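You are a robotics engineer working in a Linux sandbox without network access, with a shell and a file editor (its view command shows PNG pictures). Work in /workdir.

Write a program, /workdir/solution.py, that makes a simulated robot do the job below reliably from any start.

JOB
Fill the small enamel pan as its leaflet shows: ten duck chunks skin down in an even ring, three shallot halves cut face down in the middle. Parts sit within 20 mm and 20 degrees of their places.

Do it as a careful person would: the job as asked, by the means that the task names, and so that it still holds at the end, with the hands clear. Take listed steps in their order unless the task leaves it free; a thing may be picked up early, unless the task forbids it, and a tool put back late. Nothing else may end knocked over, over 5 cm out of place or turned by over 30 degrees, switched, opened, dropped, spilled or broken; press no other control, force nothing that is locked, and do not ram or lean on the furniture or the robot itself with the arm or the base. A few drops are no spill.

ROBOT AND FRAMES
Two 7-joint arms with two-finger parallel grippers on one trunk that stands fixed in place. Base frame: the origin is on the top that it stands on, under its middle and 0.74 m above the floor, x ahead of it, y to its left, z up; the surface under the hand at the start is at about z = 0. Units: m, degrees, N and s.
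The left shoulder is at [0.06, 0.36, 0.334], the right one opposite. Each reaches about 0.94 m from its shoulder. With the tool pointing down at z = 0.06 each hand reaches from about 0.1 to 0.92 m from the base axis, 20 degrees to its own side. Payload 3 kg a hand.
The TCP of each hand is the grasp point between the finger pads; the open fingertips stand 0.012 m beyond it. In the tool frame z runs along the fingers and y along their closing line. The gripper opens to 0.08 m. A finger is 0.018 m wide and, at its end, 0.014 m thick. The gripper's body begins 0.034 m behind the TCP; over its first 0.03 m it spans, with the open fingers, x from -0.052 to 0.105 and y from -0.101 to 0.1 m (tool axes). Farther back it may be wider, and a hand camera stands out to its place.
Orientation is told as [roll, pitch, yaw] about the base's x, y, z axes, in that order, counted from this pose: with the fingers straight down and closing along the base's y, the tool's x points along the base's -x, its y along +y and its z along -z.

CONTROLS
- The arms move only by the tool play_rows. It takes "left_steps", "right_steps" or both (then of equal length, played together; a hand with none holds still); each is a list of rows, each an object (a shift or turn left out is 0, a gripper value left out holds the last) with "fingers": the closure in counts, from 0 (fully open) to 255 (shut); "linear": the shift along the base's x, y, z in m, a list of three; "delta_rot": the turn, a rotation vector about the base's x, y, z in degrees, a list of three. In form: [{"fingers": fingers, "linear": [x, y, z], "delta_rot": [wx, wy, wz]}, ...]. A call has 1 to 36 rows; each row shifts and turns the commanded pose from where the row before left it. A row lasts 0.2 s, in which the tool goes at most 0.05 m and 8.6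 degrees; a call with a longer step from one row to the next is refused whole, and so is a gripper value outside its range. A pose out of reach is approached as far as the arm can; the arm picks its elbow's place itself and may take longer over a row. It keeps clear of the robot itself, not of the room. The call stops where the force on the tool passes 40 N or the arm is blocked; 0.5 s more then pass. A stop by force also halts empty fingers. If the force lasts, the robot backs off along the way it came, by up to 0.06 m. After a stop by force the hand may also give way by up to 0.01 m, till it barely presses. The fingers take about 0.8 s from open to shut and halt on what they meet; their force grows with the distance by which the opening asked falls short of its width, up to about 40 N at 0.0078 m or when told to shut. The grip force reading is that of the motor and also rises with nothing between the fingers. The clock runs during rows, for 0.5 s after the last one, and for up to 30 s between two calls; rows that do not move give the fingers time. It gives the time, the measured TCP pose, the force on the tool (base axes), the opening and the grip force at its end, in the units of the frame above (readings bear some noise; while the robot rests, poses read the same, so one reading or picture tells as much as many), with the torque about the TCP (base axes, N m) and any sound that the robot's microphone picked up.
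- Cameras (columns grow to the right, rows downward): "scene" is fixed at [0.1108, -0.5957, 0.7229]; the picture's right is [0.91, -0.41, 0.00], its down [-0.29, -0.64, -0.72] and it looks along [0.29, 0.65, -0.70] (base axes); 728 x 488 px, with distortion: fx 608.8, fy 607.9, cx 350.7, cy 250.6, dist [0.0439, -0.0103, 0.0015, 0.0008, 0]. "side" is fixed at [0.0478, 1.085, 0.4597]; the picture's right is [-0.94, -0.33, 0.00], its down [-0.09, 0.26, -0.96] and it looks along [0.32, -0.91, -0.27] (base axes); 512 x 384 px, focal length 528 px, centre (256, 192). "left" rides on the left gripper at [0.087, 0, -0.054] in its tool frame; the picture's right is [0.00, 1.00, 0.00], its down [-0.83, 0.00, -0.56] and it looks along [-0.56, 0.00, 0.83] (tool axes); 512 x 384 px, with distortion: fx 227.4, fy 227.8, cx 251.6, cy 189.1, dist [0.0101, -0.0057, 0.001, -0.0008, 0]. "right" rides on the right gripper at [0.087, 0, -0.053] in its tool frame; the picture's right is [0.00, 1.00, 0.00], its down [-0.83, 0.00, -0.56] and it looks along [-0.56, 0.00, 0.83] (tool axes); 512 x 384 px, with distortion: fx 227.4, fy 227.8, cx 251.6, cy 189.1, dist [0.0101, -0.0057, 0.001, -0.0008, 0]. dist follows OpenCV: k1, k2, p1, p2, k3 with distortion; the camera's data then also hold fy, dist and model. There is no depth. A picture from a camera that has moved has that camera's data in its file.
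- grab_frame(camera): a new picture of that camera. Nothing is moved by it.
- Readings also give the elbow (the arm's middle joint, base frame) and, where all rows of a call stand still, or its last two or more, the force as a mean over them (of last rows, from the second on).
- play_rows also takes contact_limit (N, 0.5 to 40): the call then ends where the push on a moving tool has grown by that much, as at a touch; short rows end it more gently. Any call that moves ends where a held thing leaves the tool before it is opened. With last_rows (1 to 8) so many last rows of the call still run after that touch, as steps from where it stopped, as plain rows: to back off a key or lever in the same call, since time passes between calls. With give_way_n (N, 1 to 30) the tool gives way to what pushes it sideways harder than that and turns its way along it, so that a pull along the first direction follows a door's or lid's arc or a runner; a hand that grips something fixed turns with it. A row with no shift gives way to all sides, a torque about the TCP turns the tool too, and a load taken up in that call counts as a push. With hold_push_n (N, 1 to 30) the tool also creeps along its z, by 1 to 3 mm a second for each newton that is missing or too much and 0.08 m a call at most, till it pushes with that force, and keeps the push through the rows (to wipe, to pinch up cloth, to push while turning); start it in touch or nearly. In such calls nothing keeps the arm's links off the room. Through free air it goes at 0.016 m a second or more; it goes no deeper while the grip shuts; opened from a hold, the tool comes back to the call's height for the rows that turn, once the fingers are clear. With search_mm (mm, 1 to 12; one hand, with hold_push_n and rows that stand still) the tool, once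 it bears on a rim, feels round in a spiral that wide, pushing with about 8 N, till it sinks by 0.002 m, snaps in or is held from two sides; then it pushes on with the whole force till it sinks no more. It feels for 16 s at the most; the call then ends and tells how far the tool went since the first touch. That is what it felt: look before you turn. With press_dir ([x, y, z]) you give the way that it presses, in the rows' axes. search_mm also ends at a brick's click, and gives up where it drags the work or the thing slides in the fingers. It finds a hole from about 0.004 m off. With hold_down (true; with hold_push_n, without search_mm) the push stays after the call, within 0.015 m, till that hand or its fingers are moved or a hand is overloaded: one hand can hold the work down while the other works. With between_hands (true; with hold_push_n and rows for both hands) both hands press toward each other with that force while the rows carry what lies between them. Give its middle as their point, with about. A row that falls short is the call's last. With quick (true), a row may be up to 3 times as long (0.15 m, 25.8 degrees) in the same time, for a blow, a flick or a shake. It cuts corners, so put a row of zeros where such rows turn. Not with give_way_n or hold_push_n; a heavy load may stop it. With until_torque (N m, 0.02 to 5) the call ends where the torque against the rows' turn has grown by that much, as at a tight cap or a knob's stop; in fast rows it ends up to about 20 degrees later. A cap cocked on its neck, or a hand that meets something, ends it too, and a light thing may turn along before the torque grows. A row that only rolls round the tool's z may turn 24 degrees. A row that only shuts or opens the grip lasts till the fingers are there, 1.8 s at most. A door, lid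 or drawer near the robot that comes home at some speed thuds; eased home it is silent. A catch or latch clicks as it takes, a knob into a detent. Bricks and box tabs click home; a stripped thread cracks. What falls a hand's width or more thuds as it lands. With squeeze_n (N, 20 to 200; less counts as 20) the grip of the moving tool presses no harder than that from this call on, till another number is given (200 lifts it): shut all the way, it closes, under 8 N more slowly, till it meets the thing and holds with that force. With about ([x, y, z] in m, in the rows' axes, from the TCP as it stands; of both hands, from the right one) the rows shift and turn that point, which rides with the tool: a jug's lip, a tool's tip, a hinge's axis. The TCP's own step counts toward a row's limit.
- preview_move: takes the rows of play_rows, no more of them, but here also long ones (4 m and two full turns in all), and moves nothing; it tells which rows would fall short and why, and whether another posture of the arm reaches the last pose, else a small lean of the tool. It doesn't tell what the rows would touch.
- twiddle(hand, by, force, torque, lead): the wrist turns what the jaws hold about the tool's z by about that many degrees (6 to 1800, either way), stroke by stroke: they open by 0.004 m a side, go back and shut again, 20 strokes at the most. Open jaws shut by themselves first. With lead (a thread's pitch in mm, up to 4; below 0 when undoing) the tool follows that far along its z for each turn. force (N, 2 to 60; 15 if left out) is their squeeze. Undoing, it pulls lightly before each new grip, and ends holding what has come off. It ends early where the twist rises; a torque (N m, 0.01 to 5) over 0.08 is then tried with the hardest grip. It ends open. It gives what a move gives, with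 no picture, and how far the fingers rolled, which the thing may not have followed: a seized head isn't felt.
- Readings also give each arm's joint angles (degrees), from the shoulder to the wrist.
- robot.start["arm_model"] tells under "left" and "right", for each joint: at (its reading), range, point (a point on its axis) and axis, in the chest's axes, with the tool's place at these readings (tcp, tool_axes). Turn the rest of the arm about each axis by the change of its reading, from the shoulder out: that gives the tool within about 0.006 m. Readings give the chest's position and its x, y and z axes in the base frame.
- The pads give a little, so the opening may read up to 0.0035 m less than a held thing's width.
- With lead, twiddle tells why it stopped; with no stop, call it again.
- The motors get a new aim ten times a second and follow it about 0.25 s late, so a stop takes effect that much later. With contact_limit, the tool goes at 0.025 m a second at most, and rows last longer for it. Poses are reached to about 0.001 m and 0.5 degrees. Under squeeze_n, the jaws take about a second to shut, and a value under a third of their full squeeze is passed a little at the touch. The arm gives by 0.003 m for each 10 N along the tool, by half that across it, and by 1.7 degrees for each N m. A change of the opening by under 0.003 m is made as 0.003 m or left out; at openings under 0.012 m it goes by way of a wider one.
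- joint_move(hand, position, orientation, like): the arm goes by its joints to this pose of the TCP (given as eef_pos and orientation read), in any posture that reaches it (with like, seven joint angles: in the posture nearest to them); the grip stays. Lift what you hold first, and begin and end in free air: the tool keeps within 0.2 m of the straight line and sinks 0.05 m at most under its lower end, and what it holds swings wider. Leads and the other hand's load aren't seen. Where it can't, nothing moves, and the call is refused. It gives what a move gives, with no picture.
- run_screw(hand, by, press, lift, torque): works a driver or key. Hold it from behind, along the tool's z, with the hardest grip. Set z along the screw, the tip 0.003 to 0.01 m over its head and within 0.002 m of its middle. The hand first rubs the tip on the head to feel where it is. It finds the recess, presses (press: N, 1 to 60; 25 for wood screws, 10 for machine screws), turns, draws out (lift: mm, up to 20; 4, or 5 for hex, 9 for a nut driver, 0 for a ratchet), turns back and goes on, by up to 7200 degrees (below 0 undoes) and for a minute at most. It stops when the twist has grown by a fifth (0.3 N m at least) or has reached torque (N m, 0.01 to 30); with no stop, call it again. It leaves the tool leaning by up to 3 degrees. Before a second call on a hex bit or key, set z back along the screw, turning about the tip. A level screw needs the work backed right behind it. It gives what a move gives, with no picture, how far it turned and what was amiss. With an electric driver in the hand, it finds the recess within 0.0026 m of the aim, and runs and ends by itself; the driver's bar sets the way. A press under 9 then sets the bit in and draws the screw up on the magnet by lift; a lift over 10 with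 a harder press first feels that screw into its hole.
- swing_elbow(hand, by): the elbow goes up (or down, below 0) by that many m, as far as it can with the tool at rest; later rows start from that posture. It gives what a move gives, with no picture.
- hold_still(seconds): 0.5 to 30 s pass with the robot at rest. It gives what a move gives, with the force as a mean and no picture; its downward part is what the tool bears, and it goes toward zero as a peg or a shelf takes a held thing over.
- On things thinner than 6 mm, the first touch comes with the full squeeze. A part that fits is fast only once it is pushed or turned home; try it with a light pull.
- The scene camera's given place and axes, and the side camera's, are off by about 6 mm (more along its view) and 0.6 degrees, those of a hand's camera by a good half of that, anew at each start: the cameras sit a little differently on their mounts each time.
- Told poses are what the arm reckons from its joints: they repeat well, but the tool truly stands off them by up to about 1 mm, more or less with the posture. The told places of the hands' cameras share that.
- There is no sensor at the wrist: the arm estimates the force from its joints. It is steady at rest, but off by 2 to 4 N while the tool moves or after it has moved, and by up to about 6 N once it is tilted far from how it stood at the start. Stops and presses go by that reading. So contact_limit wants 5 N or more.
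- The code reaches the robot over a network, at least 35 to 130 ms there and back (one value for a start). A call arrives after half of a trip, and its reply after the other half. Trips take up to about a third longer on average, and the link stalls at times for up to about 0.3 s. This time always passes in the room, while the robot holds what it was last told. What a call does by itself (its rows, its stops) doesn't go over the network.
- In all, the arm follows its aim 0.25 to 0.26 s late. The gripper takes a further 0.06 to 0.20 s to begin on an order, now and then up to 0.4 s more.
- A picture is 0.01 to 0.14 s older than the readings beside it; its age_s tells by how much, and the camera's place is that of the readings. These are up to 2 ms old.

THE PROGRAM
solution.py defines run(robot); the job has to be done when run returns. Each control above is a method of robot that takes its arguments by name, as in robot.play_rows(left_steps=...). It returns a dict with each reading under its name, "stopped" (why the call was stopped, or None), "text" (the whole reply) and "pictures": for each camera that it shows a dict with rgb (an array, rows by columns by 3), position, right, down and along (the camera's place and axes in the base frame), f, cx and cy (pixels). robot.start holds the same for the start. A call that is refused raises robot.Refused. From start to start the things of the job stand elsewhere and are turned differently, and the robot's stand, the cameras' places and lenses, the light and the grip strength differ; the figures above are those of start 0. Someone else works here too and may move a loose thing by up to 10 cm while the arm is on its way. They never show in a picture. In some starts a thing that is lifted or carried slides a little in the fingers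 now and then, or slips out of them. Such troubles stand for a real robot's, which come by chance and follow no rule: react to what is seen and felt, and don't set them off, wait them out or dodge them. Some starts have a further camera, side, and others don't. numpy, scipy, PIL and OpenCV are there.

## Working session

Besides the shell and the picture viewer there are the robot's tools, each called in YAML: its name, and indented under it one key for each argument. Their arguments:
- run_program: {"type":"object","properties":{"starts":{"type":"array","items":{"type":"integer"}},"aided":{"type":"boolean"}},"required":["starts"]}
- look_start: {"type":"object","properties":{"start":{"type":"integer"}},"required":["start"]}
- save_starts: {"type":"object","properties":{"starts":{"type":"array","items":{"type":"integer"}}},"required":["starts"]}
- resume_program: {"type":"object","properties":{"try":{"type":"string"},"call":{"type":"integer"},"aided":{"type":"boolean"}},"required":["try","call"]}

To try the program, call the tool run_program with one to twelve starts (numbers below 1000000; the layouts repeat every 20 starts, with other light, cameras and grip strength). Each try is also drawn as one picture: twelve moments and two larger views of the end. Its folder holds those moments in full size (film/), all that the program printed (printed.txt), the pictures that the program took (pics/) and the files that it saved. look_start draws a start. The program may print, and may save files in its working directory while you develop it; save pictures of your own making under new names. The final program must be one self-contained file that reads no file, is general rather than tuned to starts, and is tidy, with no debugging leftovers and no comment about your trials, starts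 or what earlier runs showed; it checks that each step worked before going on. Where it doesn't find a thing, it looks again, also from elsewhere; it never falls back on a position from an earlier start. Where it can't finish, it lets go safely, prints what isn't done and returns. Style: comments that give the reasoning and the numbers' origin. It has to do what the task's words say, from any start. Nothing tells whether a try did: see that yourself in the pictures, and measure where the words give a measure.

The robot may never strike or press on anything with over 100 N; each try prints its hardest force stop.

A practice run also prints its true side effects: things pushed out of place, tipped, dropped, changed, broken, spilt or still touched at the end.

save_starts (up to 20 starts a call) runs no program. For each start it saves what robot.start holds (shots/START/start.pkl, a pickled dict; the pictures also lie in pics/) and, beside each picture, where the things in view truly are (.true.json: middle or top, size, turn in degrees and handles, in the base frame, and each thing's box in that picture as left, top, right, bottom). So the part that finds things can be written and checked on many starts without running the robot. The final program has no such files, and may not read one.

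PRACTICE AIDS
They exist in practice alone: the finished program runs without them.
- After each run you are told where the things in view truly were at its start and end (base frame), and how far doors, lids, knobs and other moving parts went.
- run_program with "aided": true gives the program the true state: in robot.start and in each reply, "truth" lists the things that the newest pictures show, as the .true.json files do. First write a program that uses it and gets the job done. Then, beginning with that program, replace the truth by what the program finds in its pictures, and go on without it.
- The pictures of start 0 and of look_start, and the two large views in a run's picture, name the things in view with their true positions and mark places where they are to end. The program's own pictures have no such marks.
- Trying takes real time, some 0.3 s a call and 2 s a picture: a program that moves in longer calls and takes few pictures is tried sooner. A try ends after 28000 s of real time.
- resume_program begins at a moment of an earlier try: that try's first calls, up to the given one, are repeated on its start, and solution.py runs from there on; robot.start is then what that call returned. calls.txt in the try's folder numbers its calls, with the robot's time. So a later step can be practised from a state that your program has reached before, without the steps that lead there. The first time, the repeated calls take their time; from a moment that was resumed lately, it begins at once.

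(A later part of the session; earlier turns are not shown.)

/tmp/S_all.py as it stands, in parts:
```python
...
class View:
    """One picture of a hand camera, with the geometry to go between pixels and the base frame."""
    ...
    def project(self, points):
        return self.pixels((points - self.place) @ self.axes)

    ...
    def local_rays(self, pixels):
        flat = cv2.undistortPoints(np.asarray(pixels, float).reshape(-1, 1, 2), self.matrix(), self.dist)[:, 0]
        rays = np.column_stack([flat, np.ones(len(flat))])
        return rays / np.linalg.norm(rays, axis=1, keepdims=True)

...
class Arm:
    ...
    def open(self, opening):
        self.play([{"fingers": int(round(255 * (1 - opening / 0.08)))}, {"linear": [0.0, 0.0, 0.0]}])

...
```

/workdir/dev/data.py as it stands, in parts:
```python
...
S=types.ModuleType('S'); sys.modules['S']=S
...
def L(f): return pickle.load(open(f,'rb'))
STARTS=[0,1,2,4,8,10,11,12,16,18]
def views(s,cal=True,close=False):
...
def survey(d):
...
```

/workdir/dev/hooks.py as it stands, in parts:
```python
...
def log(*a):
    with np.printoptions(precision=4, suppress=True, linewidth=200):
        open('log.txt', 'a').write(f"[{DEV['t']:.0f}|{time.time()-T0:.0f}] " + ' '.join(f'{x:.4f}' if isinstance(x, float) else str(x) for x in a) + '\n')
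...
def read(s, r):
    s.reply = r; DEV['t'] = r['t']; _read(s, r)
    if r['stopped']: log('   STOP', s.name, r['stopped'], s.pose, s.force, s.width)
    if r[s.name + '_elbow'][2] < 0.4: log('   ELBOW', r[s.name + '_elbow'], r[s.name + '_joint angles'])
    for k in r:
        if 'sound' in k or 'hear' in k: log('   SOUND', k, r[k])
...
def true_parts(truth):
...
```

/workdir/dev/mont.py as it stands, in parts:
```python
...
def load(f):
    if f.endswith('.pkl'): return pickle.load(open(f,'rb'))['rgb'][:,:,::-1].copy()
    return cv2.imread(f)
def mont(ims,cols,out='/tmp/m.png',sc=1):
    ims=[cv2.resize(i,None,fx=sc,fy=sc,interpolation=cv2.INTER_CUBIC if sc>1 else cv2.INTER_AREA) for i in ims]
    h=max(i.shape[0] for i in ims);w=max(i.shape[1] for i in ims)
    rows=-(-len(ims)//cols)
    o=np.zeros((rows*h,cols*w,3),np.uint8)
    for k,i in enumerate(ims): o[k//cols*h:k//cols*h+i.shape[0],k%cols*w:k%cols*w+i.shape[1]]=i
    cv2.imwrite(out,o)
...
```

```bash
cd /workdir && cat dev/hooks.py dev/aided.py dev/data.py dev/kin.py dev/mont.py; cat /tmp/t.py; ls runs
```

```text
import pickle, time
T0 = time.time()
DEV = {'n': 0, 'truth': None, 't': 0}
def log(*a):
    with np.printoptions(precision=4, suppress=True, linewidth=200):
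        open('log.txt', 'a').write(f"[{DEV['t']:.0f}|{time.time()-T0:.0f}] " + ' '.join(f'{x:.4f}' if isinstance(x, float) else str(x) for x in a) + '\n')
_read = Arm.read
def read(s, r):
    s.reply = r; DEV['t'] = r['t']; _read(s, r)
    if r['stopped']: log('   STOP', s.name, r['stopped'], s.pose, s.force, s.width)
    if r[s.name + '_elbow'][2] < 0.4: log('   ELBOW', r[s.name + '_elbow'], r[s.name + '_joint angles'])
    for k in r:
        if 'sound' in k or 'hear' in k: log('   SOUND', k, r[k])
Arm.read = read
_View = View.__init__
def look(s):
    o = s.robot.grab_frame(camera=s.name); p = o['pictures'][s.name]; DEV['truth'] = o.get('truth')
    pickle.dump(dict(p, truth=o.get('truth'), width=s.width, mount=s.mount, arm=s.name, pose=s.pose), open(f"v{DEV['n']:03d}.pkl", 'wb'))
    v = View(p, s.width, s.mount); v.n = DEV['n']; DEV['n'] += 1
    return v
Arm.look = look
_shut = Arm.shut
def shut(s):
    w = _shut(s); log('  shut', w, s.reply[s.name + '_joint angles']); return w
Arm.shut = shut
_reaches = Arm.reaches
def reaches(s, path):
    ok = _reaches(s, path)
    if not ok:
        try: log('  unreachable', path[3], path[-1], s.robot.preview_move(**{s.name + "_steps": [r for r in s.rows(path, 0.2, 50) if "delta_rot" in r]})['text'])
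        except Exception as e: log('  refused', e)
    return ok
Arm.reaches = reaches
def note(s, *a):
    if isinstance(a[1], Grasp):
        c, g, pose, r0, r1 = a
        log(f'PLAN v{DEV["n"]} {g.arm.name} {g.part.kind} tip{g.tip} pan{int(g.to_pan)} cost {c:.2f}/{g.cost:.2f} open {g.opening:.3f}', np.round(g.pose, 3), np.round(r0.gaps(g.arm, g.pose[None], g.opening)[0] * 1000), '->', np.round(pose, 3), np.round(r1.gaps(g.arm, pose[None], g.width + .005)[0] * 1000), np.round(g.arm.strain(np.array([g.pose, pose])), 2))
    else: log(' ', *a)
Job.note = note
def true_parts(truth):
    out = []
    for u in truth:
        k = 'chunk' if 'chunk' in u['name'] else 'shallot' if 'shallot' in u['name'] else None
        if k:
            ax = np.eye(3) if k == 'shallot' else turn_z(u['yaw']) @ turn([np.pi / 2 * round(u['tilt'] / 90), 0, 0])
            out.append(Part(k, np.array(u['centre']), ax))
    return out


def find_parts(views, scene): return true_parts(DEV['truth'])
def refind(part, view, scene, reach):
    p = min((p for p in true_parts(DEV['truth']) if p.kind == part.kind), key=lambda p: np.linalg.norm(p.centre - part.centre))
    if np.linalg.norm(p.centre - part.centre) > reach: return None
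    alt = p.axes @ turn_z(180)
    if np.trace(alt @ part.axes.T) > np.trace(p.axes @ part.axes.T) and p.kind == 'chunk': p.axes = alt
    if p.kind == 'shallot': p.axes = part.axes
    return p
import sys,pickle,glob,os,time,numpy as np,cv2
sys.path.insert(0,'/workdir/dev')
from mont import mont
import types
S=types.ModuleType('S'); sys.modules['S']=S
src=''.join(open(f).read() for f in sorted(glob.glob('/workdir/src/*.py')))
open('/tmp/S_all.py','w').write(src)
exec(compile(src,'/tmp/S_all.py','exec'),S.__dict__)
def L(f): return pickle.load(open(f,'rb'))
STARTS=[0,1,2,4,8,10,11,12,16,18]
def views(s,cal=True,close=False):
    d=f'/workdir/runs/006_start{s}'
    out={}
    for h in 'lr':
        vs=[S.View(L(f'{d}/{h}{i}.pkl'),0.08) for i in range(7)]
        if cal:
            f=f'/tmp/mount_{s}{h}.npy'
            if not os.path.exists(f): np.save(f,S.calibrate(vs)[0])
            m=np.load(f)
            if close: vs=[S.View(L(f),0.08) for f in sorted(glob.glob(f'{d}/{h}c*.pkl'))]
            for v in vs: v.remount(m)
        out[h]=vs
    return out
def truth(s):
    import json
    th={}
    for f in glob.glob(f'/workdir/shots/{s%20}/pics/*.true.json'):
        for t in json.load(open(f))['things']: th[(t['name'],tuple(t['centre']))]=t
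    return list(th.values())
def survey(d):
    out={}
    for h in 'lr':
        vs=[S.View(L(f'/workdir/runs/{d}/{h}{i}.pkl'),0.08) for i in range(12)]
        f=f'/tmp/mount_{d}{h}.npy'
        if not os.path.exists(f):
            t=time.time(); m,q=S.calibrate(vs); print('cal',np.round(m*1000,1),round(q,2),round(time.time()-t,1)); np.save(f,m)
        for v in vs: v.remount(np.load(f))
        out[h]=vs
    return out
def hcol(h,top=0.16):
    return cv2.applyColorMap(np.clip(h/top*255,0,255).astype(np.uint8),cv2.COLORMAP_TURBO)[::-1,::-1].copy()
import sys; sys.path.insert(0,'/workdir/dev')
from data import *
from scipy.spatial.transform import Rotation as Rot
class Kin:
    def __init__(s,start,h):
        m=start['arm_model'][h]; s.at=np.radians(m['at']); s.rg=np.radians(m['range']); s.p=np.array(m['point'])+start['chest position']; s.a=np.array(m['axis']); s.a/=np.linalg.norm(s.a,axis=1,keepdims=True)
        s.tcp=np.array(m['tcp'])+start['chest position']; s.R=np.array(m['tool_axes']).T
    def fk(s,q):
        R=np.eye(3); t=np.zeros(3); P=[];A=[]
        for i in range(7):
            P.append(R@s.p[i]+t); A.append(R@s.a[i]); Ri=S.turn(s.a[i]*(q[i]-s.at[i])); t=t+R@(s.p[i]-Ri@s.p[i]); R=R@Ri
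        x=R@s.tcp+t; P=np.array(P);A=np.array(A)
        return x,R@s.R,np.vstack([np.cross(A,x-P).T,A.T]),P
    def follow(s,q,a,b,null=None):
        for p in S.between(a,b,0.015,3):
            for _ in range(3):
                x,R,J,P=s.fk(q); e=np.r_[p[:3]-x,Rot.from_matrix(S.tool_axes(p)@R.T).as_rotvec()]
                Ji=J.T@np.linalg.inv(J@J.T+1e-5*np.eye(6)); q=q+Ji@e
                if null: q=q+(np.eye(7)-Ji@J)@null(q)
        return q
if __name__=='__main__':
    import re
    st=L('/workdir/shots/1/start.pkl'); k=Kin(st,'left'); rows=[eval('['+l.split('] [')[1].split(']')[0]+']') for l in open('/workdir/runs/009_start1/log.txt') if l.startswith('left')]
    for i in range(1,12):
        q=k.follow(np.radians(rows[i-1]),S.SURVEY[i-1],S.SURVEY[i]); print(np.round(np.degrees(q)),np.round(rows[i]))
import sys,pickle,cv2,numpy as np
def load(f):
    if f.endswith('.pkl'): return pickle.load(open(f,'rb'))['rgb'][:,:,::-1].copy()
    return cv2.imread(f)
def mont(ims,cols,out='/tmp/m.png',sc=1):
    ims=[cv2.resize(i,None,fx=sc,fy=sc,interpolation=cv2.INTER_CUBIC if sc>1 else cv2.INTER_AREA) for i in ims]
    h=max(i.shape[0] for i in ims);w=max(i.shape[1] for i in ims)
    rows=-(-len(ims)//cols)
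    o=np.zeros((rows*h,cols*w,3),np.uint8)
    for k,i in enumerate(ims): o[k//cols*h:k//cols*h+i.shape[0],k%cols*w:k%cols*w+i.shape[1]]=i
    cv2.imwrite(out,o)
if __name__=='__main__':
    mont([load(f) for f in sys.argv[3:]],int(sys.argv[1]),sc=float(sys.argv[2]))
import sys; sys.path.insert(0,'/workdir/dev')
from data import *
exec(open('/workdir/dev/hooks.py').read().replace("open('log.txt', 'a').write(","print(").replace(" + '\\n')",")"),S.__dict__)
class R:
    start=L('/workdir/shots/0/start.pkl')
for s in map(int,sys.argv[1:]):
    d=f'009_start{s}'; V=survey(d); vs=V['l']+V['r']
    sc=S.Scene(*S.find_pan(vs,0),S.find_boards(vs)); sc.parts=S.true_parts(L(f'runs/{d}/l0.pkl')['truth']); sc.take_clutter(np.load(f'/tmp/h_{s}.npy'))
    cv2.imwrite(f'/tmp/hh{s}.png',hcol(sc.heights(),0.1))
    j=S.Job(R); j.scene=sc; S.Arm.reaches=lambda a,p:True; j.park=lambda a:None; j.working=j.arms[1]
    for k in range(30):
        if all(sc.seated(p) for p in sc.parts): break
        g,room=j.choose(); sc.parts.remove(g.part); _,pose,after=S.releases(sc,g,S.Clearance(sc.heights()))[0]; sc.parts.append(after)
002_start1
003_start0
004_start0
005_start0
006_start0
006_start1
006_start10
006_start11
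006_start12
006_start16
006_start18
006_start2
006_start4
006_start8
007_start1
007_start13
007_start16
007_start2
007_start5
007_start8
008_start1
009_start1
009_start13
009_start16
009_start8
010_start1
011_start1
```

View /workdir/start0/pics/000_scene.png

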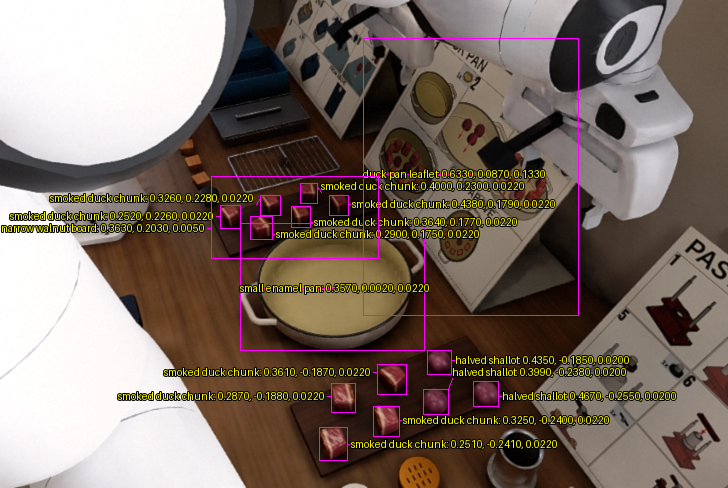

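```bash
cd /workdir && cat runs/010_start1/log.txt | cut -c1-260 | head -70; ls runs/010_start1 | wc -l; python3 -c "
import pickle
s=pickle.load(open('shots/1/start.pkl','rb'))
import numpy as np
for h in ('left','right'):
    print(h); 
    for k,v in s['arm_model'][h].items(): print(' ',k,v)
"
```

```text
[78|57] PLAN v24 right shallot tip0 pan1 cost -0.37/-0.43 open 0.047 [ 0.434 -0.174  0.025 60.     0.   ] [ 3. 14. 55.] -> [ 0.383  0.006  0.019 60.5    0.   ] [ 3.  8. 97.] [0. 0.]
[106|61]   shut 0.0301 [16.9, 21.5, 6.4, 150.0, -14.2, 8.8, -23.0]
[115|66]    STOP right stopped in row 6 (right hand): the force on the tool changed by as much as was asked; the commanded pose now lies on the row's line, as far along as the tool got [ 0.3838  0.006   0.0195 60.     -0.2   ] [-0.2  1.1 -0.1] 0.0301
[115|66]   put 0.0015 [-0.2  1.1 -0.1] 0.0301 0.0301
[119|68]   landed [-0.0004 -0.      0.001 ] [0. 0. 0.]
[119|69] PLAN v27 right shallot tip0 pan1 cost -0.38/-0.40 open 0.047 [ 0.398 -0.226  0.026 15.     4.   ] [ 3. 11. 81.] -> [ 0.347 -0.015  0.02  15.5    2.   ] [ 4.  9. 98.] [0. 0.]
[131|73]   shut 0.0297 [16.1, 17.0, 4.0, 157.7, -4.6, 9.0, 9.6]
[140|78]    STOP right stopped in row 6 (right hand): the force on the tool changed by as much as was asked; the commanded pose now lies on the row's line, as far along as the tool got [ 0.3481 -0.0154  0.0209 15.9     2.1   ] [-0.3 -0.4 -0.2] 0.0297
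[140|78]   put 0.0017 [-0.3 -0.4 -0.2] 0.0297 0.0297
[143|79]   landed [0.0002 0.0005 0.001 ] [0. 0. 0.]
[143|80] PLAN v30 right shallot tip0 pan1 cost -0.08/-0.20 open 0.047 [ 0.423 -0.291  0.017 60.    20.   ] [ 3.  6. 47.] -> [  0.346   0.028   0.024 105.5    10.   ] [  5.  10. 100.] [0. 0.]
[156|84]   shut 0.0297 [11.1, 20.7, 1.3, 147.9, -31.7, 29.0, -17.3]
[165|89]   put 0.0010 [-0.8  0.6  1.1] 0.0297 0.0297
[169|91]   landed [-0.0004  0.0001  0.001 ] [0. 0. 0.]
[169|95] PLAN v33 right chunk tip1 pan0 cost 0.34/0.20 open 0.045 [  0.36   -0.174   0.028 194.    -16.   ] [ 4. 12. 89.] -> [  0.433  -0.205   0.03  100.     48.   ] [ 5.  9. 35.] [0. 0.]
[253|144] PLAN v58 left chunk tip1 pan0 cost 0.33/0.20 open 0.045 [   0.423    0.18     0.028 -181.     -16.   ] [ 4. 10. 39.] -> [   0.447    0.219    0.03  -100.      48.   ] [ 5.  6. 43.] [0. 0.]
[281|149]   shut 0.0294 [24.4, 21.3, 1.0, 143.1, 11.9, 30.8, -166.6]
[292|155]   put 0.0008 [-3.1  3.2  3. ] 0.0294 0.0294
[296|157]   landed [ 0.0002 -0.0011  0.    ] [-0.  0.  0.]
[296|158] PLAN v61 left chunk tip0 pan1 cost -0.49/-0.50 open 0.038 [   0.447    0.216    0.032 -190.       0.   ] [ 7. 15. 64.] -> [   0.358    0.078    0.026 -179.5      0.   ] [  4.  15. 105.] [0.   0.01]
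[311|163]   shut 0.0224 [138.3, -34.1, -130.0, 145.4, -68.1, 27.8, -121.6]
[320|168]    STOP left stopped in row 6 (left hand): the force on the tool changed by as much as was asked; the commanded pose now lies on the row's line, as far along as the tool got [   0.3579    0.079     0.0281 -179.5       0.2   ] [-1.3 -0.2 -1. ] 0.0224
[320|168]   put 0.0026 [-1.3 -0.2 -1. ] 0.0224 0.0224
[323|170]   landed [0.0008 0.0007 0.001 ] [ 0.   0.  -0.5]
[323|172]   unreachable [   0.323   -0.226    0.028 -193.     -16.   ] [   0.3319   -0.2275    0.0296 -140.       48.    ] left hand would fall short: row 3, 4, 5, 6, 7, 8, 9 (row 3: joint 1, 2 at its end (1 is at the shoulder); short by 0.121 m and 8.0 degree
[323|173]   unreachable [  0.286  -0.174   0.028 -13.    -16.   ] [   0.2749   -0.1838    0.0296 -160.       48.    ] left hand would fall short: row 5, 6, 7, 8, 9, 10, 11, 12, 13 (row 5: joint 1, 2 at its end (1 is at the shoulder); short by 0.049 m and 30.0 
[323|174]   unreachable [   0.249   -0.226    0.028 -183.     -16.   ] [   0.4471    0.2187    0.0296 -100.       48.    ] left hand would fall short: row 3, 4, 5, 6, 7 (row 3: joint 1, 2 at its end (1 is at the shoulder); short by 0.127 m and 6.0 degrees; ano
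[401|229] PLAN v88 right chunk tip1 pan0 cost 0.30/0.20 open 0.045 [  0.41   -0.181   0.028 203.    -16.   ] [ 4. 12. 61.] -> [  0.433  -0.205   0.03  100.     48.   ] [ 5.  9. 35.] [0. 0.]
[434|234]   shut 0.0294 [-8.3, 24.5, 30.5, 143.7, -22.9, 33.7, -160.0]
[446|243]   put 0.0004 [ 0.4 -2.4  4.5] 0.0294 0.0294
[449|245]   landed [-0.0008  0.0021 -0.    ] [ 0. -0.  0.]
[449|246] PLAN v91 right chunk tip0 pan1 cost -0.46/-0.50 open 0.038 [ 0.432 -0.201  0.032 10.     0.   ] [ 7. 22. 78.] -> [  0.317  -0.053   0.026 -35.5     0.   ] [  4.  15. 104.] [0.   0.01]
[464|251]   shut 0.0220 [-4.0, 20.8, 19.4, 150.9, -36.9, 11.5, 40.8]
[473|256]    STOP right stopped in row 7 (right hand): the force on the tool changed by as much as was asked; the commanded pose now lies on the row's line, as far along as the tool got [  0.3172  -0.0535   0.0274 -35.9      0.2   ] [ 0.4 -0.1 -0.3] 0.0220
[473|256]   put 0.0019 [ 0.4 -0.1 -0.3] 0.0220 0.0220
[477|258]   landed [ 0.0001 -0.0009  0.001 ] [ 0.   0.  -0.5]
[477|264]   unreachable [  0.311   0.229   0.028 182.    -20.   ] [  0.3039   0.2275   0.0296 140.      44.    ] right hand would fall short: row 12 (row 12: the arm would meet the other arm; short by 0.03 m and 0.0 degrees; no clear posture reaches the last p
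[477|264] PLAN v94 right chunk tip1 pan0 cost 0.39/0.20 open 0.045 [  0.385   0.231   0.028 -11.    -16.   ] [ 4. 16. 95.] -> [  0.429   0.226   0.03  160.     48.   ] [ 5.  8. 57.] [0.   0.05]
[492|268]   shut 0.0294 [52.0, 47.4, 12.3, 96.6, -40.5, 38.8, 103.2]
[505|276]   put 0.0003 [-0.2 -2.8  2.7] 0.0294 0.0294
[509|278]   landed [-0.0014 -0.0004  0.    ] [0. 0. 0.]
[509|279] PLAN v97 right chunk tip0 pan1 cost -0.43/-0.50 open 0.038 [ 0.426  0.226  0.032 70.     0.   ] [ 6. 30. 62.] -> [ 0.29   0.028  0.026 72.5    0.   ] [ 3. 16. 96.] [0. 0.]
[523|283]   shut 0.0220 [29.2, 56.3, 34.4, 89.2, -39.6, 46.8, 9.6]
[532|289]    STOP right stopped in row 6 (right hand): the force on the tool changed by as much as was asked; the commanded pose now lies on the row's line, as far along as the tool got [ 0.2909  0.0277  0.0279 72.2     0.1   ] [0.  0.7 0.7] 0.0220
[532|289]   put 0.0024 [0.  0.7 0.7] 0.0220 0.0220
[536|291]   landed [0.0012 0.0003 0.001 ] [ 0.   0.  -0.5]
[536|294] PLAN v100 right chunk tip1 pan0 cost 0.29/0.20 open 0.045 [  0.349   0.178   0.028 176.    -16.   ] [ 4. 12. 89.] -> [  0.402   0.213   0.03  140.     48.   ] [ 5.  8. 69.] [0. 0.]
[551|299]   shut 0.0294 [8.6, 64.0, 55.3, 102.8, -46.9, 52.5, -92.6]
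[561|306]   put -0.0001 [ 0.6 -2.6  1.4] 0.0294 0.0294
[565|308]   landed [-0.0006 -0.0005 -0.    ] [ 0. -0.  0.]
[565|309] PLAN v103 right chunk tip0 pan1 cost -0.42/-0.50 open 0.038 [ 0.4    0.214  0.032 50.     0.   ] [ 6. 30. 78.] -> [ 0.316  0.064  0.026 36.5    0.   ] [  3.  15. 105.] [0. 0.]
[579|314]   shut 0.0224 [30.1, 52.3, 32.9, 95.8, -38.5, 43.5, 31.6]
[588|321]    STOP right stopped in row 7 (right hand): the force on the tool changed by as much as was asked; the commanded pose now lies on the row's line, as far along as the tool got [ 0.3163  0.0642  0.0272 36.6    -0.1   ] [-0.1 -0.4  0.7] 0.0224
[588|321]   put 0.0017 [-0.1 -0.4  0.7] 0.0224 0.0224
[592|323]   landed [ 0.0002 -0.0002  0.001 ] [ 0.   0.  -0.5]
[592|326] PLAN v106 right chunk tip1 pan0 cost 0.24/0.20 open 0.045 [  0.311   0.229   0.028 182.    -16.   ] [ 4. 17. 94.] -> [  0.318   0.227   0.03  140.     48.   ] [ 5.  7. 19.] [0. 0.]
[608|331]   shut 0.0294 [16.1, 69.2, 57.8, 94.5, -49.5, 58.2, -93.4]
[614|335]    SOUND heard thud
132
left
  at [12.28, -8.52, 4.8, 127.61, 0.82, 60.95, 16.68]
  range [[-164.0, 164.0], [-99.0, 99.0], [-164.0, 164.0], [6.0, 174.0], [-164.0, 164.0], [-33.0, 179.0], [-209.0, 119.0]]
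  point [[0.06, 0.36, 0.0], [0.06, 0.36, 0.0], [0.0142, 0.37, 0.3125], [0.0922, 0.3459, 0.3247], [0.4518, 0.2373, 0.2099], [0.4518, 0.2373, 0.2099], [0.536, 0.2121, 0.1029]]
  axis [[0.0, 0.0, -1.0], [0.2126, 0.9771, 0.0], [0.1448, -0.0315, -0.989], [0.2928, 0.9561, 0.0124], [-0.8371, 0.2501, 0.4866], [0.2862, 0.9582, -0.0001], [0.0011, -0.0002, 1.0]]
  slides [False, False, False, False, False, False, False]
  tcp [0.5359, 0.2121, 0.0029]
  tool_axes [[-1.0, -0.0008, 0.0011], [-0.0008, 1.0, 0.0002], [-0.0011, 0.0002, -1.0]]
right
  at [8.35, 6.5, 4.58, 111.06, -0.58, 62.43, 13.23]
  range [[-164.0, 164.0], [-99.0, 99.0], [-164.0, 164.0], [6.0, 174.0], [-164.0, 164.0], [-33.0, 179.0], [-209.0, 119.0]]
  point [[0.06, -0.36, 0.0], [0.06, -0.36, 0.0], [0.0954, -0.3548, 0.314], [0.1753, -0.3364, 0.3047], [0.5441, -0.2509, 0.2003], [0.5441, -0.2509, 0.2003], [0.6299, -0.2308, 0.0934]]
  axis [[0.0, 0.0, 1.0], [-0.1453, 0.9894, 0.0], [0.112, 0.0164, 0.9936], [-0.2234, 0.9747, 0.009], [0.8634, 0.2022, -0.4623], [-0.2279, 0.9737, 0.0001], [0.0006, 0.0002, -1.0]]
  slides [False, False, False, False, False, False, False]
  tcp [0.6299, -0.2308, -0.0066]
  tool_axes [[-1.0, 0.0009, -0.0006], [0.0009, 1.0, 0.0002], [0.0006, 0.0002, -1.0]]
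```

```bash
cd /workdir && cat > /tmp/a.py <<'E'
import sys; sys.path.insert(0,'/workdir/dev')
from data import *
ims=[]
for n in [24,26,33,58,60,61,63,88,90,91,93,97,99,102,103,105]:
    p=L(f'runs/010_start1/v{n:03d}.pkl'); im=p['rgb'][40:300,96:416,::-1].copy(); cv2.putText(im,str(n),(3,14),0,.5,(255,255,255)); ims.append(im)
mont(ims,4,'/tmp/m.png',1.2)
E
python3 /tmp/a.py
```

```text
(no output)
```

View /tmp/m.png

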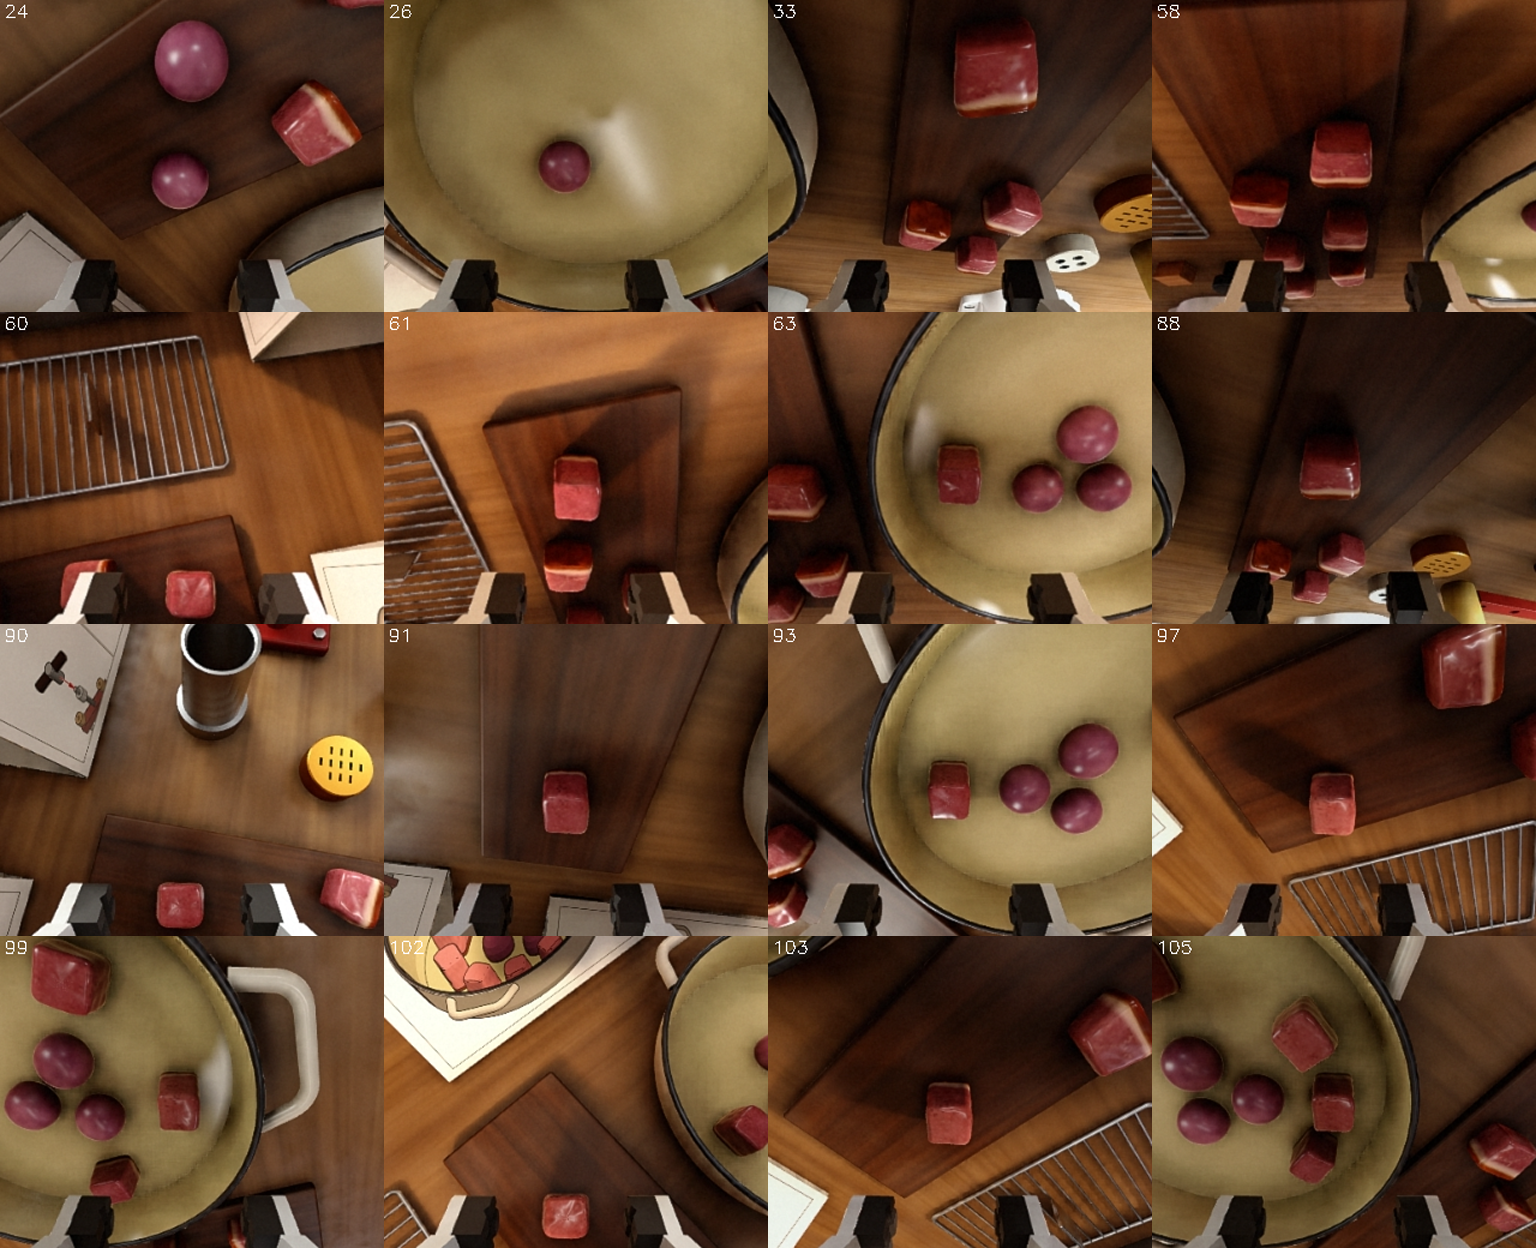

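```bash
cd /workdir && cat > dev/pdata.py <<'E'
import sys; sys.path.insert(0,'/workdir/dev')
from data import *
exec(open('/workdir/dev/hooks.py').read().split('def true_parts')[1].join(['def true_parts','']),S.__dict__)
def tv(f,mount=None):
    p=L(f); v=S.View(p,p.get('width',0.08),p['mount'] if mount is None else mount); v.truth=S.true_parts(p['truth']) if p.get('truth') else None; v.raw=p.get('truth'); v.f=f
    return v
def sets():
    out={}
    for s in STARTS:
        d=f'/workdir/runs/006_start{s}'; views(s)
        out[f'6s{s}']=[tv(f'{d}/{h}{i}.pkl',np.load(f'/tmp/mount_{s}{h}.npy')) for h in 'lr' for i in range(7)]
        out[f'6c{s}']=[tv(f,np.load(f'/tmp/mount_{s}{h}.npy')) for h in 'lr' for f in sorted(glob.glob(f'{d}/{h}c*.pkl'))]
    for s in (1,8,16,13):
        d=f'009_start{s}'; survey(d)
        out[f'9s{s}']=[tv(f'/workdir/runs/{d}/{h}{i}.pkl',np.load(f'/tmp/mount_{d}{h}.npy')) for h in 'lr' for i in range(12)]
    out['10c']=[tv(f'/workdir/runs/010_start1/v{n:03d}.pkl') for n in list(range(24,34))+list(range(58,64))+list(range(88,107))]
    out['10s']=[tv(f'/workdir/runs/010_start1/v{n:03d}.pkl') for n in range(64,88)]
    return out
if __name__=='__main__':
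    for k,vs in sets().items(): print(k,len(vs),[len(v.truth) if v.truth is not None else None for v in vs])
    print(vs[0].raw[:5])
E
python3 dev/pdata.py | cut -c1-900
```

```text
6s0 14 [13, 13, 13, 13, 13, 13, 13, 13, 13, 13, 13, 13, 13, 13]
6c0 6 [13, 13, 13, 13, 13, 13]
6s1 14 [13, 13, 13, 13, 13, 13, 13, 13, 13, 13, 13, 13, 13, 13]
6c1 6 [13, 13, 13, 13, 13, 13]
6s2 14 [13, 13, 13, 13, 13, 13, 13, 13, 13, 13, 13, 13, 13, 13]
6c2 6 [13, 13, 13, 13, 13, 13]
6s4 14 [13, 13, 13, 13, 13, 13, 13, 13, 13, 13, 13, 13, 13, 13]
6c4 6 [13, 13, 13, 13, 13, 13]
6s8 14 [13, 13, 13, 13, 13, 13, 13, 13, 13, 13, 13, 13, 13, 13]
6c8 6 [13, 13, 13, 13, 13, 13]
6s10 14 [13, 13, 13, 13, 13, 13, 13, 13, 13, 13, 13, 13, 13, 13]
6c10 6 [13, 13, 13, 13, 13, 13]
6s11 14 [13, 13, 13, 13, 13, 13, 13, 13, 13, 13, 13, 13, 13, 13]
6c11 6 [13, 13, 13, 13, 13, 13]
6s12 14 [13, 13, 13, 13, 13, 13, 13, 13, 13, 13, 13, 13, 13, 13]
6c12 6 [13, 13, 13, 13, 13, 13]
6s16 14 [13, 13, 13, 13, 13, 13, 13, 13, 13, 13, 13, 13, 13, 13]
6c16 6 [13, 13, 13, 13, 13, 13]
6s18 14 [13, 13, 13, 13, 13, 13, 13, 13, 13, 13, 13, 13, 13, 13]
6c18 6 [13, 13, 13, 13, 13, 13]
9s1 24 [13, 13, 13, 13, 13, 13, 13, 13, 13, 13, 13, 13, 13, 13, 13, 13, 13, 13, 13, 13, 13, 13, 13, 13]
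9s8 24 [13, 13, 13, 13, 13, 13, 13, 13, 13, 13, 13, 13, 13, 13, 13, 13, 13, 13, 13, 13, 13, 13, 13, 13]
9s16 24 [13, 13, 13, 13, 13, 13, 13, 13, 13, 13, 13, 13, 13, 13, 13, 13, 13, 13, 13, 13, 13, 13, 13, 13]
9s13 24 [13, 13, 13, 13, 13, 13, 13, 13, 13, 13, 13, 13, 13, 13, 13, 13, 13, 13, 13, 13, 13, 13, 13, 13]
10c 35 [13, 13, 13, 13, 13, 13, 13, 13, 13, 13, 13, 13, 13, 13, 13, 13, 13, 13, 13, 13, 13, 13, 13, 13, 13, 13, 13, 13, 13, 13, 13, 13, 13, 13, 13]
10s 24 [13, 13, 13, 13, 13, 13, 13, 13, 13, 13, 13, 13, 13, 13, 13, 13, 13, 13, 13, 13, 13, 13, 13, 13]
[{'name': 'small enamel pan', 'centre': [0.36, 0.007, 0.022], 'size': [0.238, 0.296, 0.044], 'yaw': -90.0, 'tilt': 0, 'foot_top_z': [0.0, 0.045], 'handles': [[0.219, 0.006, 0.038], [0.501, 0.007, 0.038]]}, {'name': 'smoked duck chunk', 'centre': [0.237, 0.226, 0.022], 'size': [0.032, 0.024, 0.026], 'yaw': 100.0, 'tilt': 90, 'foot_top_z': [0.01, 0.034]}, {'name': 'smoked duck chunk', 'centre': [0.275, 0.176, 0.022], 'size': [0.032, 0.024, 0.026], 'yaw': -80.0, 'tilt': 90, 'foot_top_z': [0.01, 0.034]}, {'name': 'smoked duck chunk', 'centre': [0.311, 0.229, 0.022], 'size': [0.032, 0.024, 0.026], 'yaw': 92.0, 'tilt': 90, 'foot_top_z': [0.01, 0.034]}, {'name': 'smoked duck chunk', 'centre': [0.349, 0.178, 0.022], 'size': [0.032, 0.024, 0.026], 'yaw': 86.0, 'tilt': 90, 'foot_top_z': [0.01, 0.034]}]
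```

```bash
cd /workdir && cat > dev/cast.py <<'E'
from pdata import *
def planes(kind):
    if kind=='chunk':
        pts=np.array([(sx*x,sy*0.012,z) for x,z in ((0.0155,-0.013),(0.01275,0.013)) for sx in (1,-1) for sy in (1,-1)])
    else:
        pts=np.array([(0.0165*np.cos(e)*np.cos(a),0.0165*np.cos(e)*np.sin(a),-0.01+0.02*np.sin(e)) for e in np.radians([0,25,50,75]) for a in np.radians(np.arange(0,360,30))])
    return np.unique(np.round(S.ConvexHull(pts).equations,6),axis=0)
PL={k:planes(k) for k in ('chunk','shallot')}
def cast(part,eye,rays):
    pl=PL[part.kind]; o=(eye-part.centre)@part.axes; r=rays@part.axes
    den=r@pl[:,:3].T; t=-(pl[:,:3]@o+pl[:,3])/den
    tin=np.where(den<0,t,-9); k=tin.argmax(-1); tin=tin.max(-1); hit=tin<np.where(den>0,t,9).min(-1)
    return hit,tin,o[2]+tin*r[...,2],(pl[:,:3]@part.axes[2])[k]
def labels(v):
    H,W=v.rgb.shape[:2]; lab=np.zeros((H,W),np.uint8); depth=np.full((H,W),9.); who=np.full((H,W),-1)
    for i,p in enumerate(v.truth):
        if ((p.centre-v.place)@v.axes)[2]<0.05: continue
        u,w=v.project(p.centre); R=int(227*0.045/np.linalg.norm(p.centre-v.place))+4
        x0,x1,y0,y1=max(0,int(u-R)),min(W,int(u+R)),max(0,int(w-R)),min(H,int(w+R))
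        if x1<=x0 or y1<=y0: continue
        px=np.stack(np.meshgrid(np.arange(x0,x1),np.arange(y0,y1)),-1); rays=(v.local_rays(px)@v.axes.T).reshape(y1-y0,x1-x0,3)
        hit,t,z,up=cast(p,v.place,rays); hit&=t<depth[y0:y1,x0:x1]
        c=np.full(hit.shape,7) if p.kind=='shallot' else np.where(z>-0.005,1,np.where(z>-0.0095,3,5))+(up<0.7)
        lab[y0:y1,x0:x1][hit]=c[hit]; depth[y0:y1,x0:x1][hit]=t[hit]; who[y0:y1,x0:x1][hit]=i
    return lab,who
if __name__=='__main__':
    D=sets(); ims=[]
    for v in [D['10c'][i] for i in (0,9,10,13,15,16,19,25,27,33)]+[D['6c0'][0],D['6c8'][1],D['6c12'][3],D['6c16'][4],D['6c4'][2]]:
        lab,who=labels(v); c=min(v.truth,key=lambda p:np.linalg.norm(v.project(p.centre)-[252,170])); u,w=np.clip(v.project(c.centre).astype(int),50,[460,330])
        im=cv2.resize(v.rgb[w-50:w+50,u-50:u+50,::-1],None,fx=3,fy=3,interpolation=cv2.INTER_CUBIC); im=(255*(im/255.)**0.7).astype(np.uint8); l=cv2.resize(lab[w-50:w+50,u-50:u+50],None,fx=3,fy=3,interpolation=0)
        im[(l!=np.roll(l,1,0))|(l!=np.roll(l,1,1))]=(0,255,0); ims.append(im)
    mont(ims,5)
E
cd dev && python3 cast.py
```

```text
(no output)
```

View /tmp/m.png

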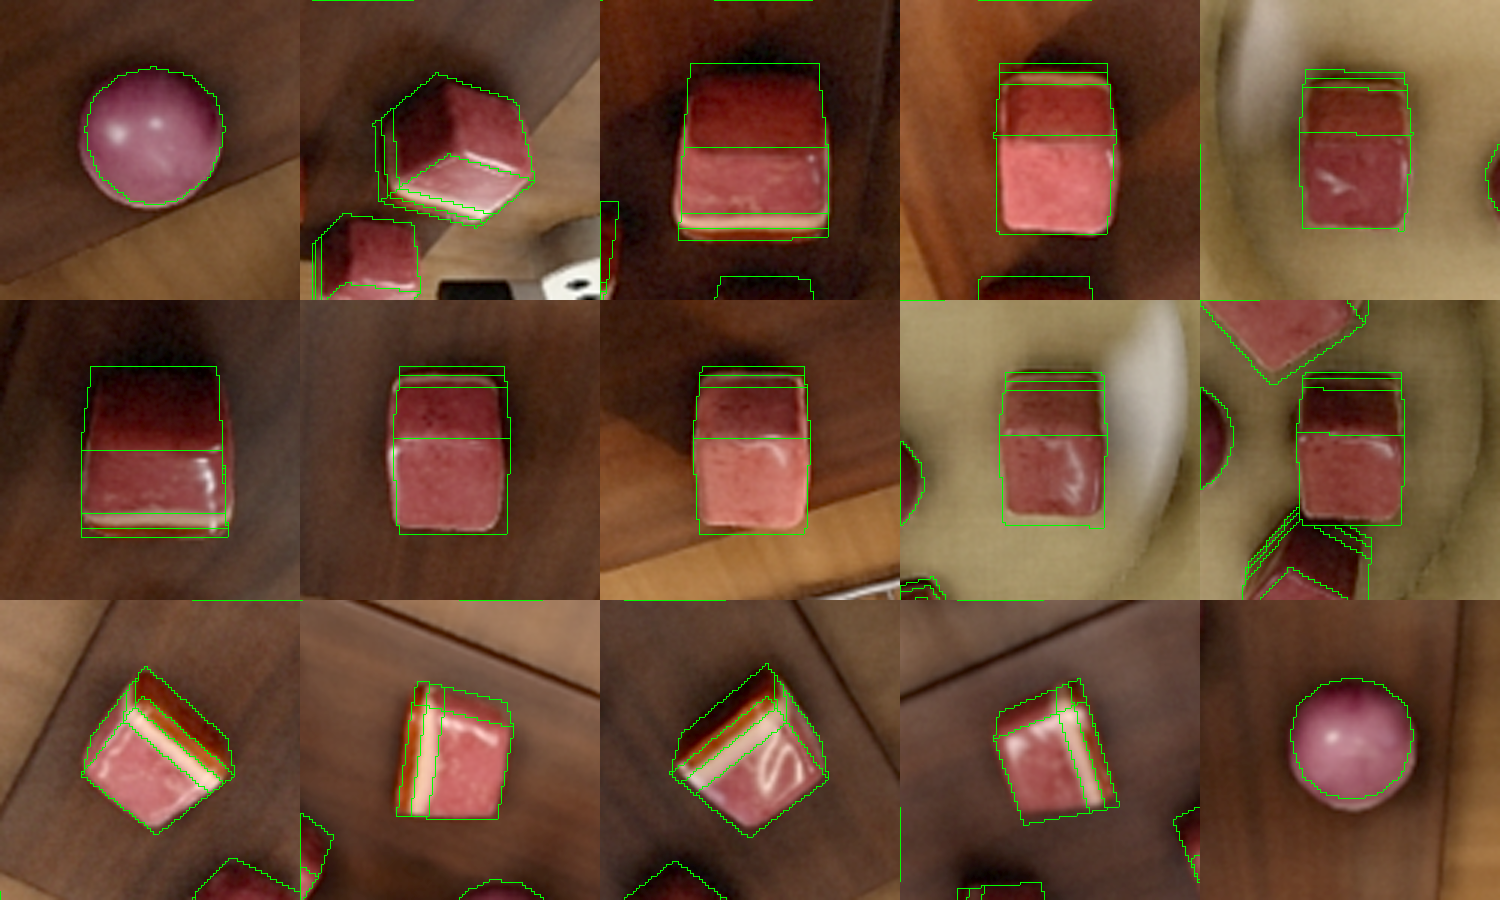

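```bash
cd /workdir/dev && cat > /tmp/b.py <<'E'
import sys; sys.path.insert(0,'/workdir/dev')
from cast import *
D=sets(); X=[]
for k,vs in D.items():
    for v in vs:
        lab,who=labels(v); rgb=v.rgb.astype(np.float32); s=rgb.sum(2)+20
        a=(rgb[...,0]-rgb[...,1])/s; b=(rgb[...,1]-rgb[...,2])/s; l=np.log(rgb[...,0]+10); g=np.log(rgb[...,1]+10)
        for i,p in enumerate(v.truth):
            m=(who==i)&(v.open>0); r=p.centre-v.place; d=np.linalg.norm(r)
            if m.sum()<200 or -r[2]/d<0.65 or d>0.36: continue
            R=int(227*0.02/d); near=cv2.dilate(m.astype(np.uint8),np.ones((2*R+1,2*R+1),np.uint8))>0
            red=near&(a-3*b>0.12)&((who==i)|(who<0))
            if red.sum()<0.25*m.sum(): continue
            ref=np.percentile(l[red],75)
            bg=near&(cv2.dilate((who>=0).astype(np.uint8),np.ones((3,3),np.uint8))==0)&(v.open>0)
            inpan=np.hypot(p.centre[0]-.36,p.centre[1])<.11
            for mm,c in ((m,lab[m]),(bg,np.full(bg.sum(),8 if inpan else 0))):
                x=np.column_stack([c,a[mm],b[mm],l[mm]-ref,np.full(mm.sum(),d),np.full(mm.sum(),list(D).index(k))]); X.append(x[np.random.permutation(len(x))[:300]])
X=np.vstack(X); np.save('/tmp/X.npy',X); ims=[]; ims2=[]
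for c,n in enumerate('bg meat_top meat_side fat_top fat_side skin_top skin_side shallot pan'.split()):
    x=X[X[:,0]==c]; print(n,len(x),np.round(np.median(x[:,1:4],0),3),np.round((np.percentile(x[:,1:4],84,0)-np.percentile(x[:,1:4],16,0))/2,3))
    for j,rg,o in ((2,(-.1,.25),ims),(3,(-2.2,1),ims2)):
        h=np.histogram2d(x[:,j],x[:,1],85,[rg,(-.05,.6)])[0]; im=cv2.resize(cv2.applyColorMap((255*(h/h.max())**.4).astype(np.uint8)[::-1],cv2.COLORMAP_TURBO),None,fx=2,fy=2); cv2.putText(im,n,(2,12),0,.45,(255,255,255)); o.append(im)
mont(ims+ims2,9)
E
python3 /tmp/b.py
```

```text
bg 414900 [ 0.163  0.078 -0.77 ] [0.046 0.028 0.309]
meat_top 172407 [ 0.233  0.011 -0.005] [0.069 0.015 0.121]
meat_side 61937 [ 0.358  0.026 -0.7  ] [0.111 0.028 0.47 ]
fat_top 44324 [0.111 0.044 0.204] [0.047 0.022 0.156]
fat_side 9584 [ 0.203  0.064 -0.411] [0.097 0.031 0.46 ]
skin_top 35773 [ 0.264  0.097 -0.231] [0.127 0.038 0.287]
skin_side 29178 [ 0.423  0.067 -0.943] [0.163 0.045 0.58 ]
shallot 126492 [ 0.241 -0.05  -0.11 ] [0.072 0.023 0.298]
pan 65700 [ 0.107  0.094 -0.401] [0.065 0.037 0.53 ]
```

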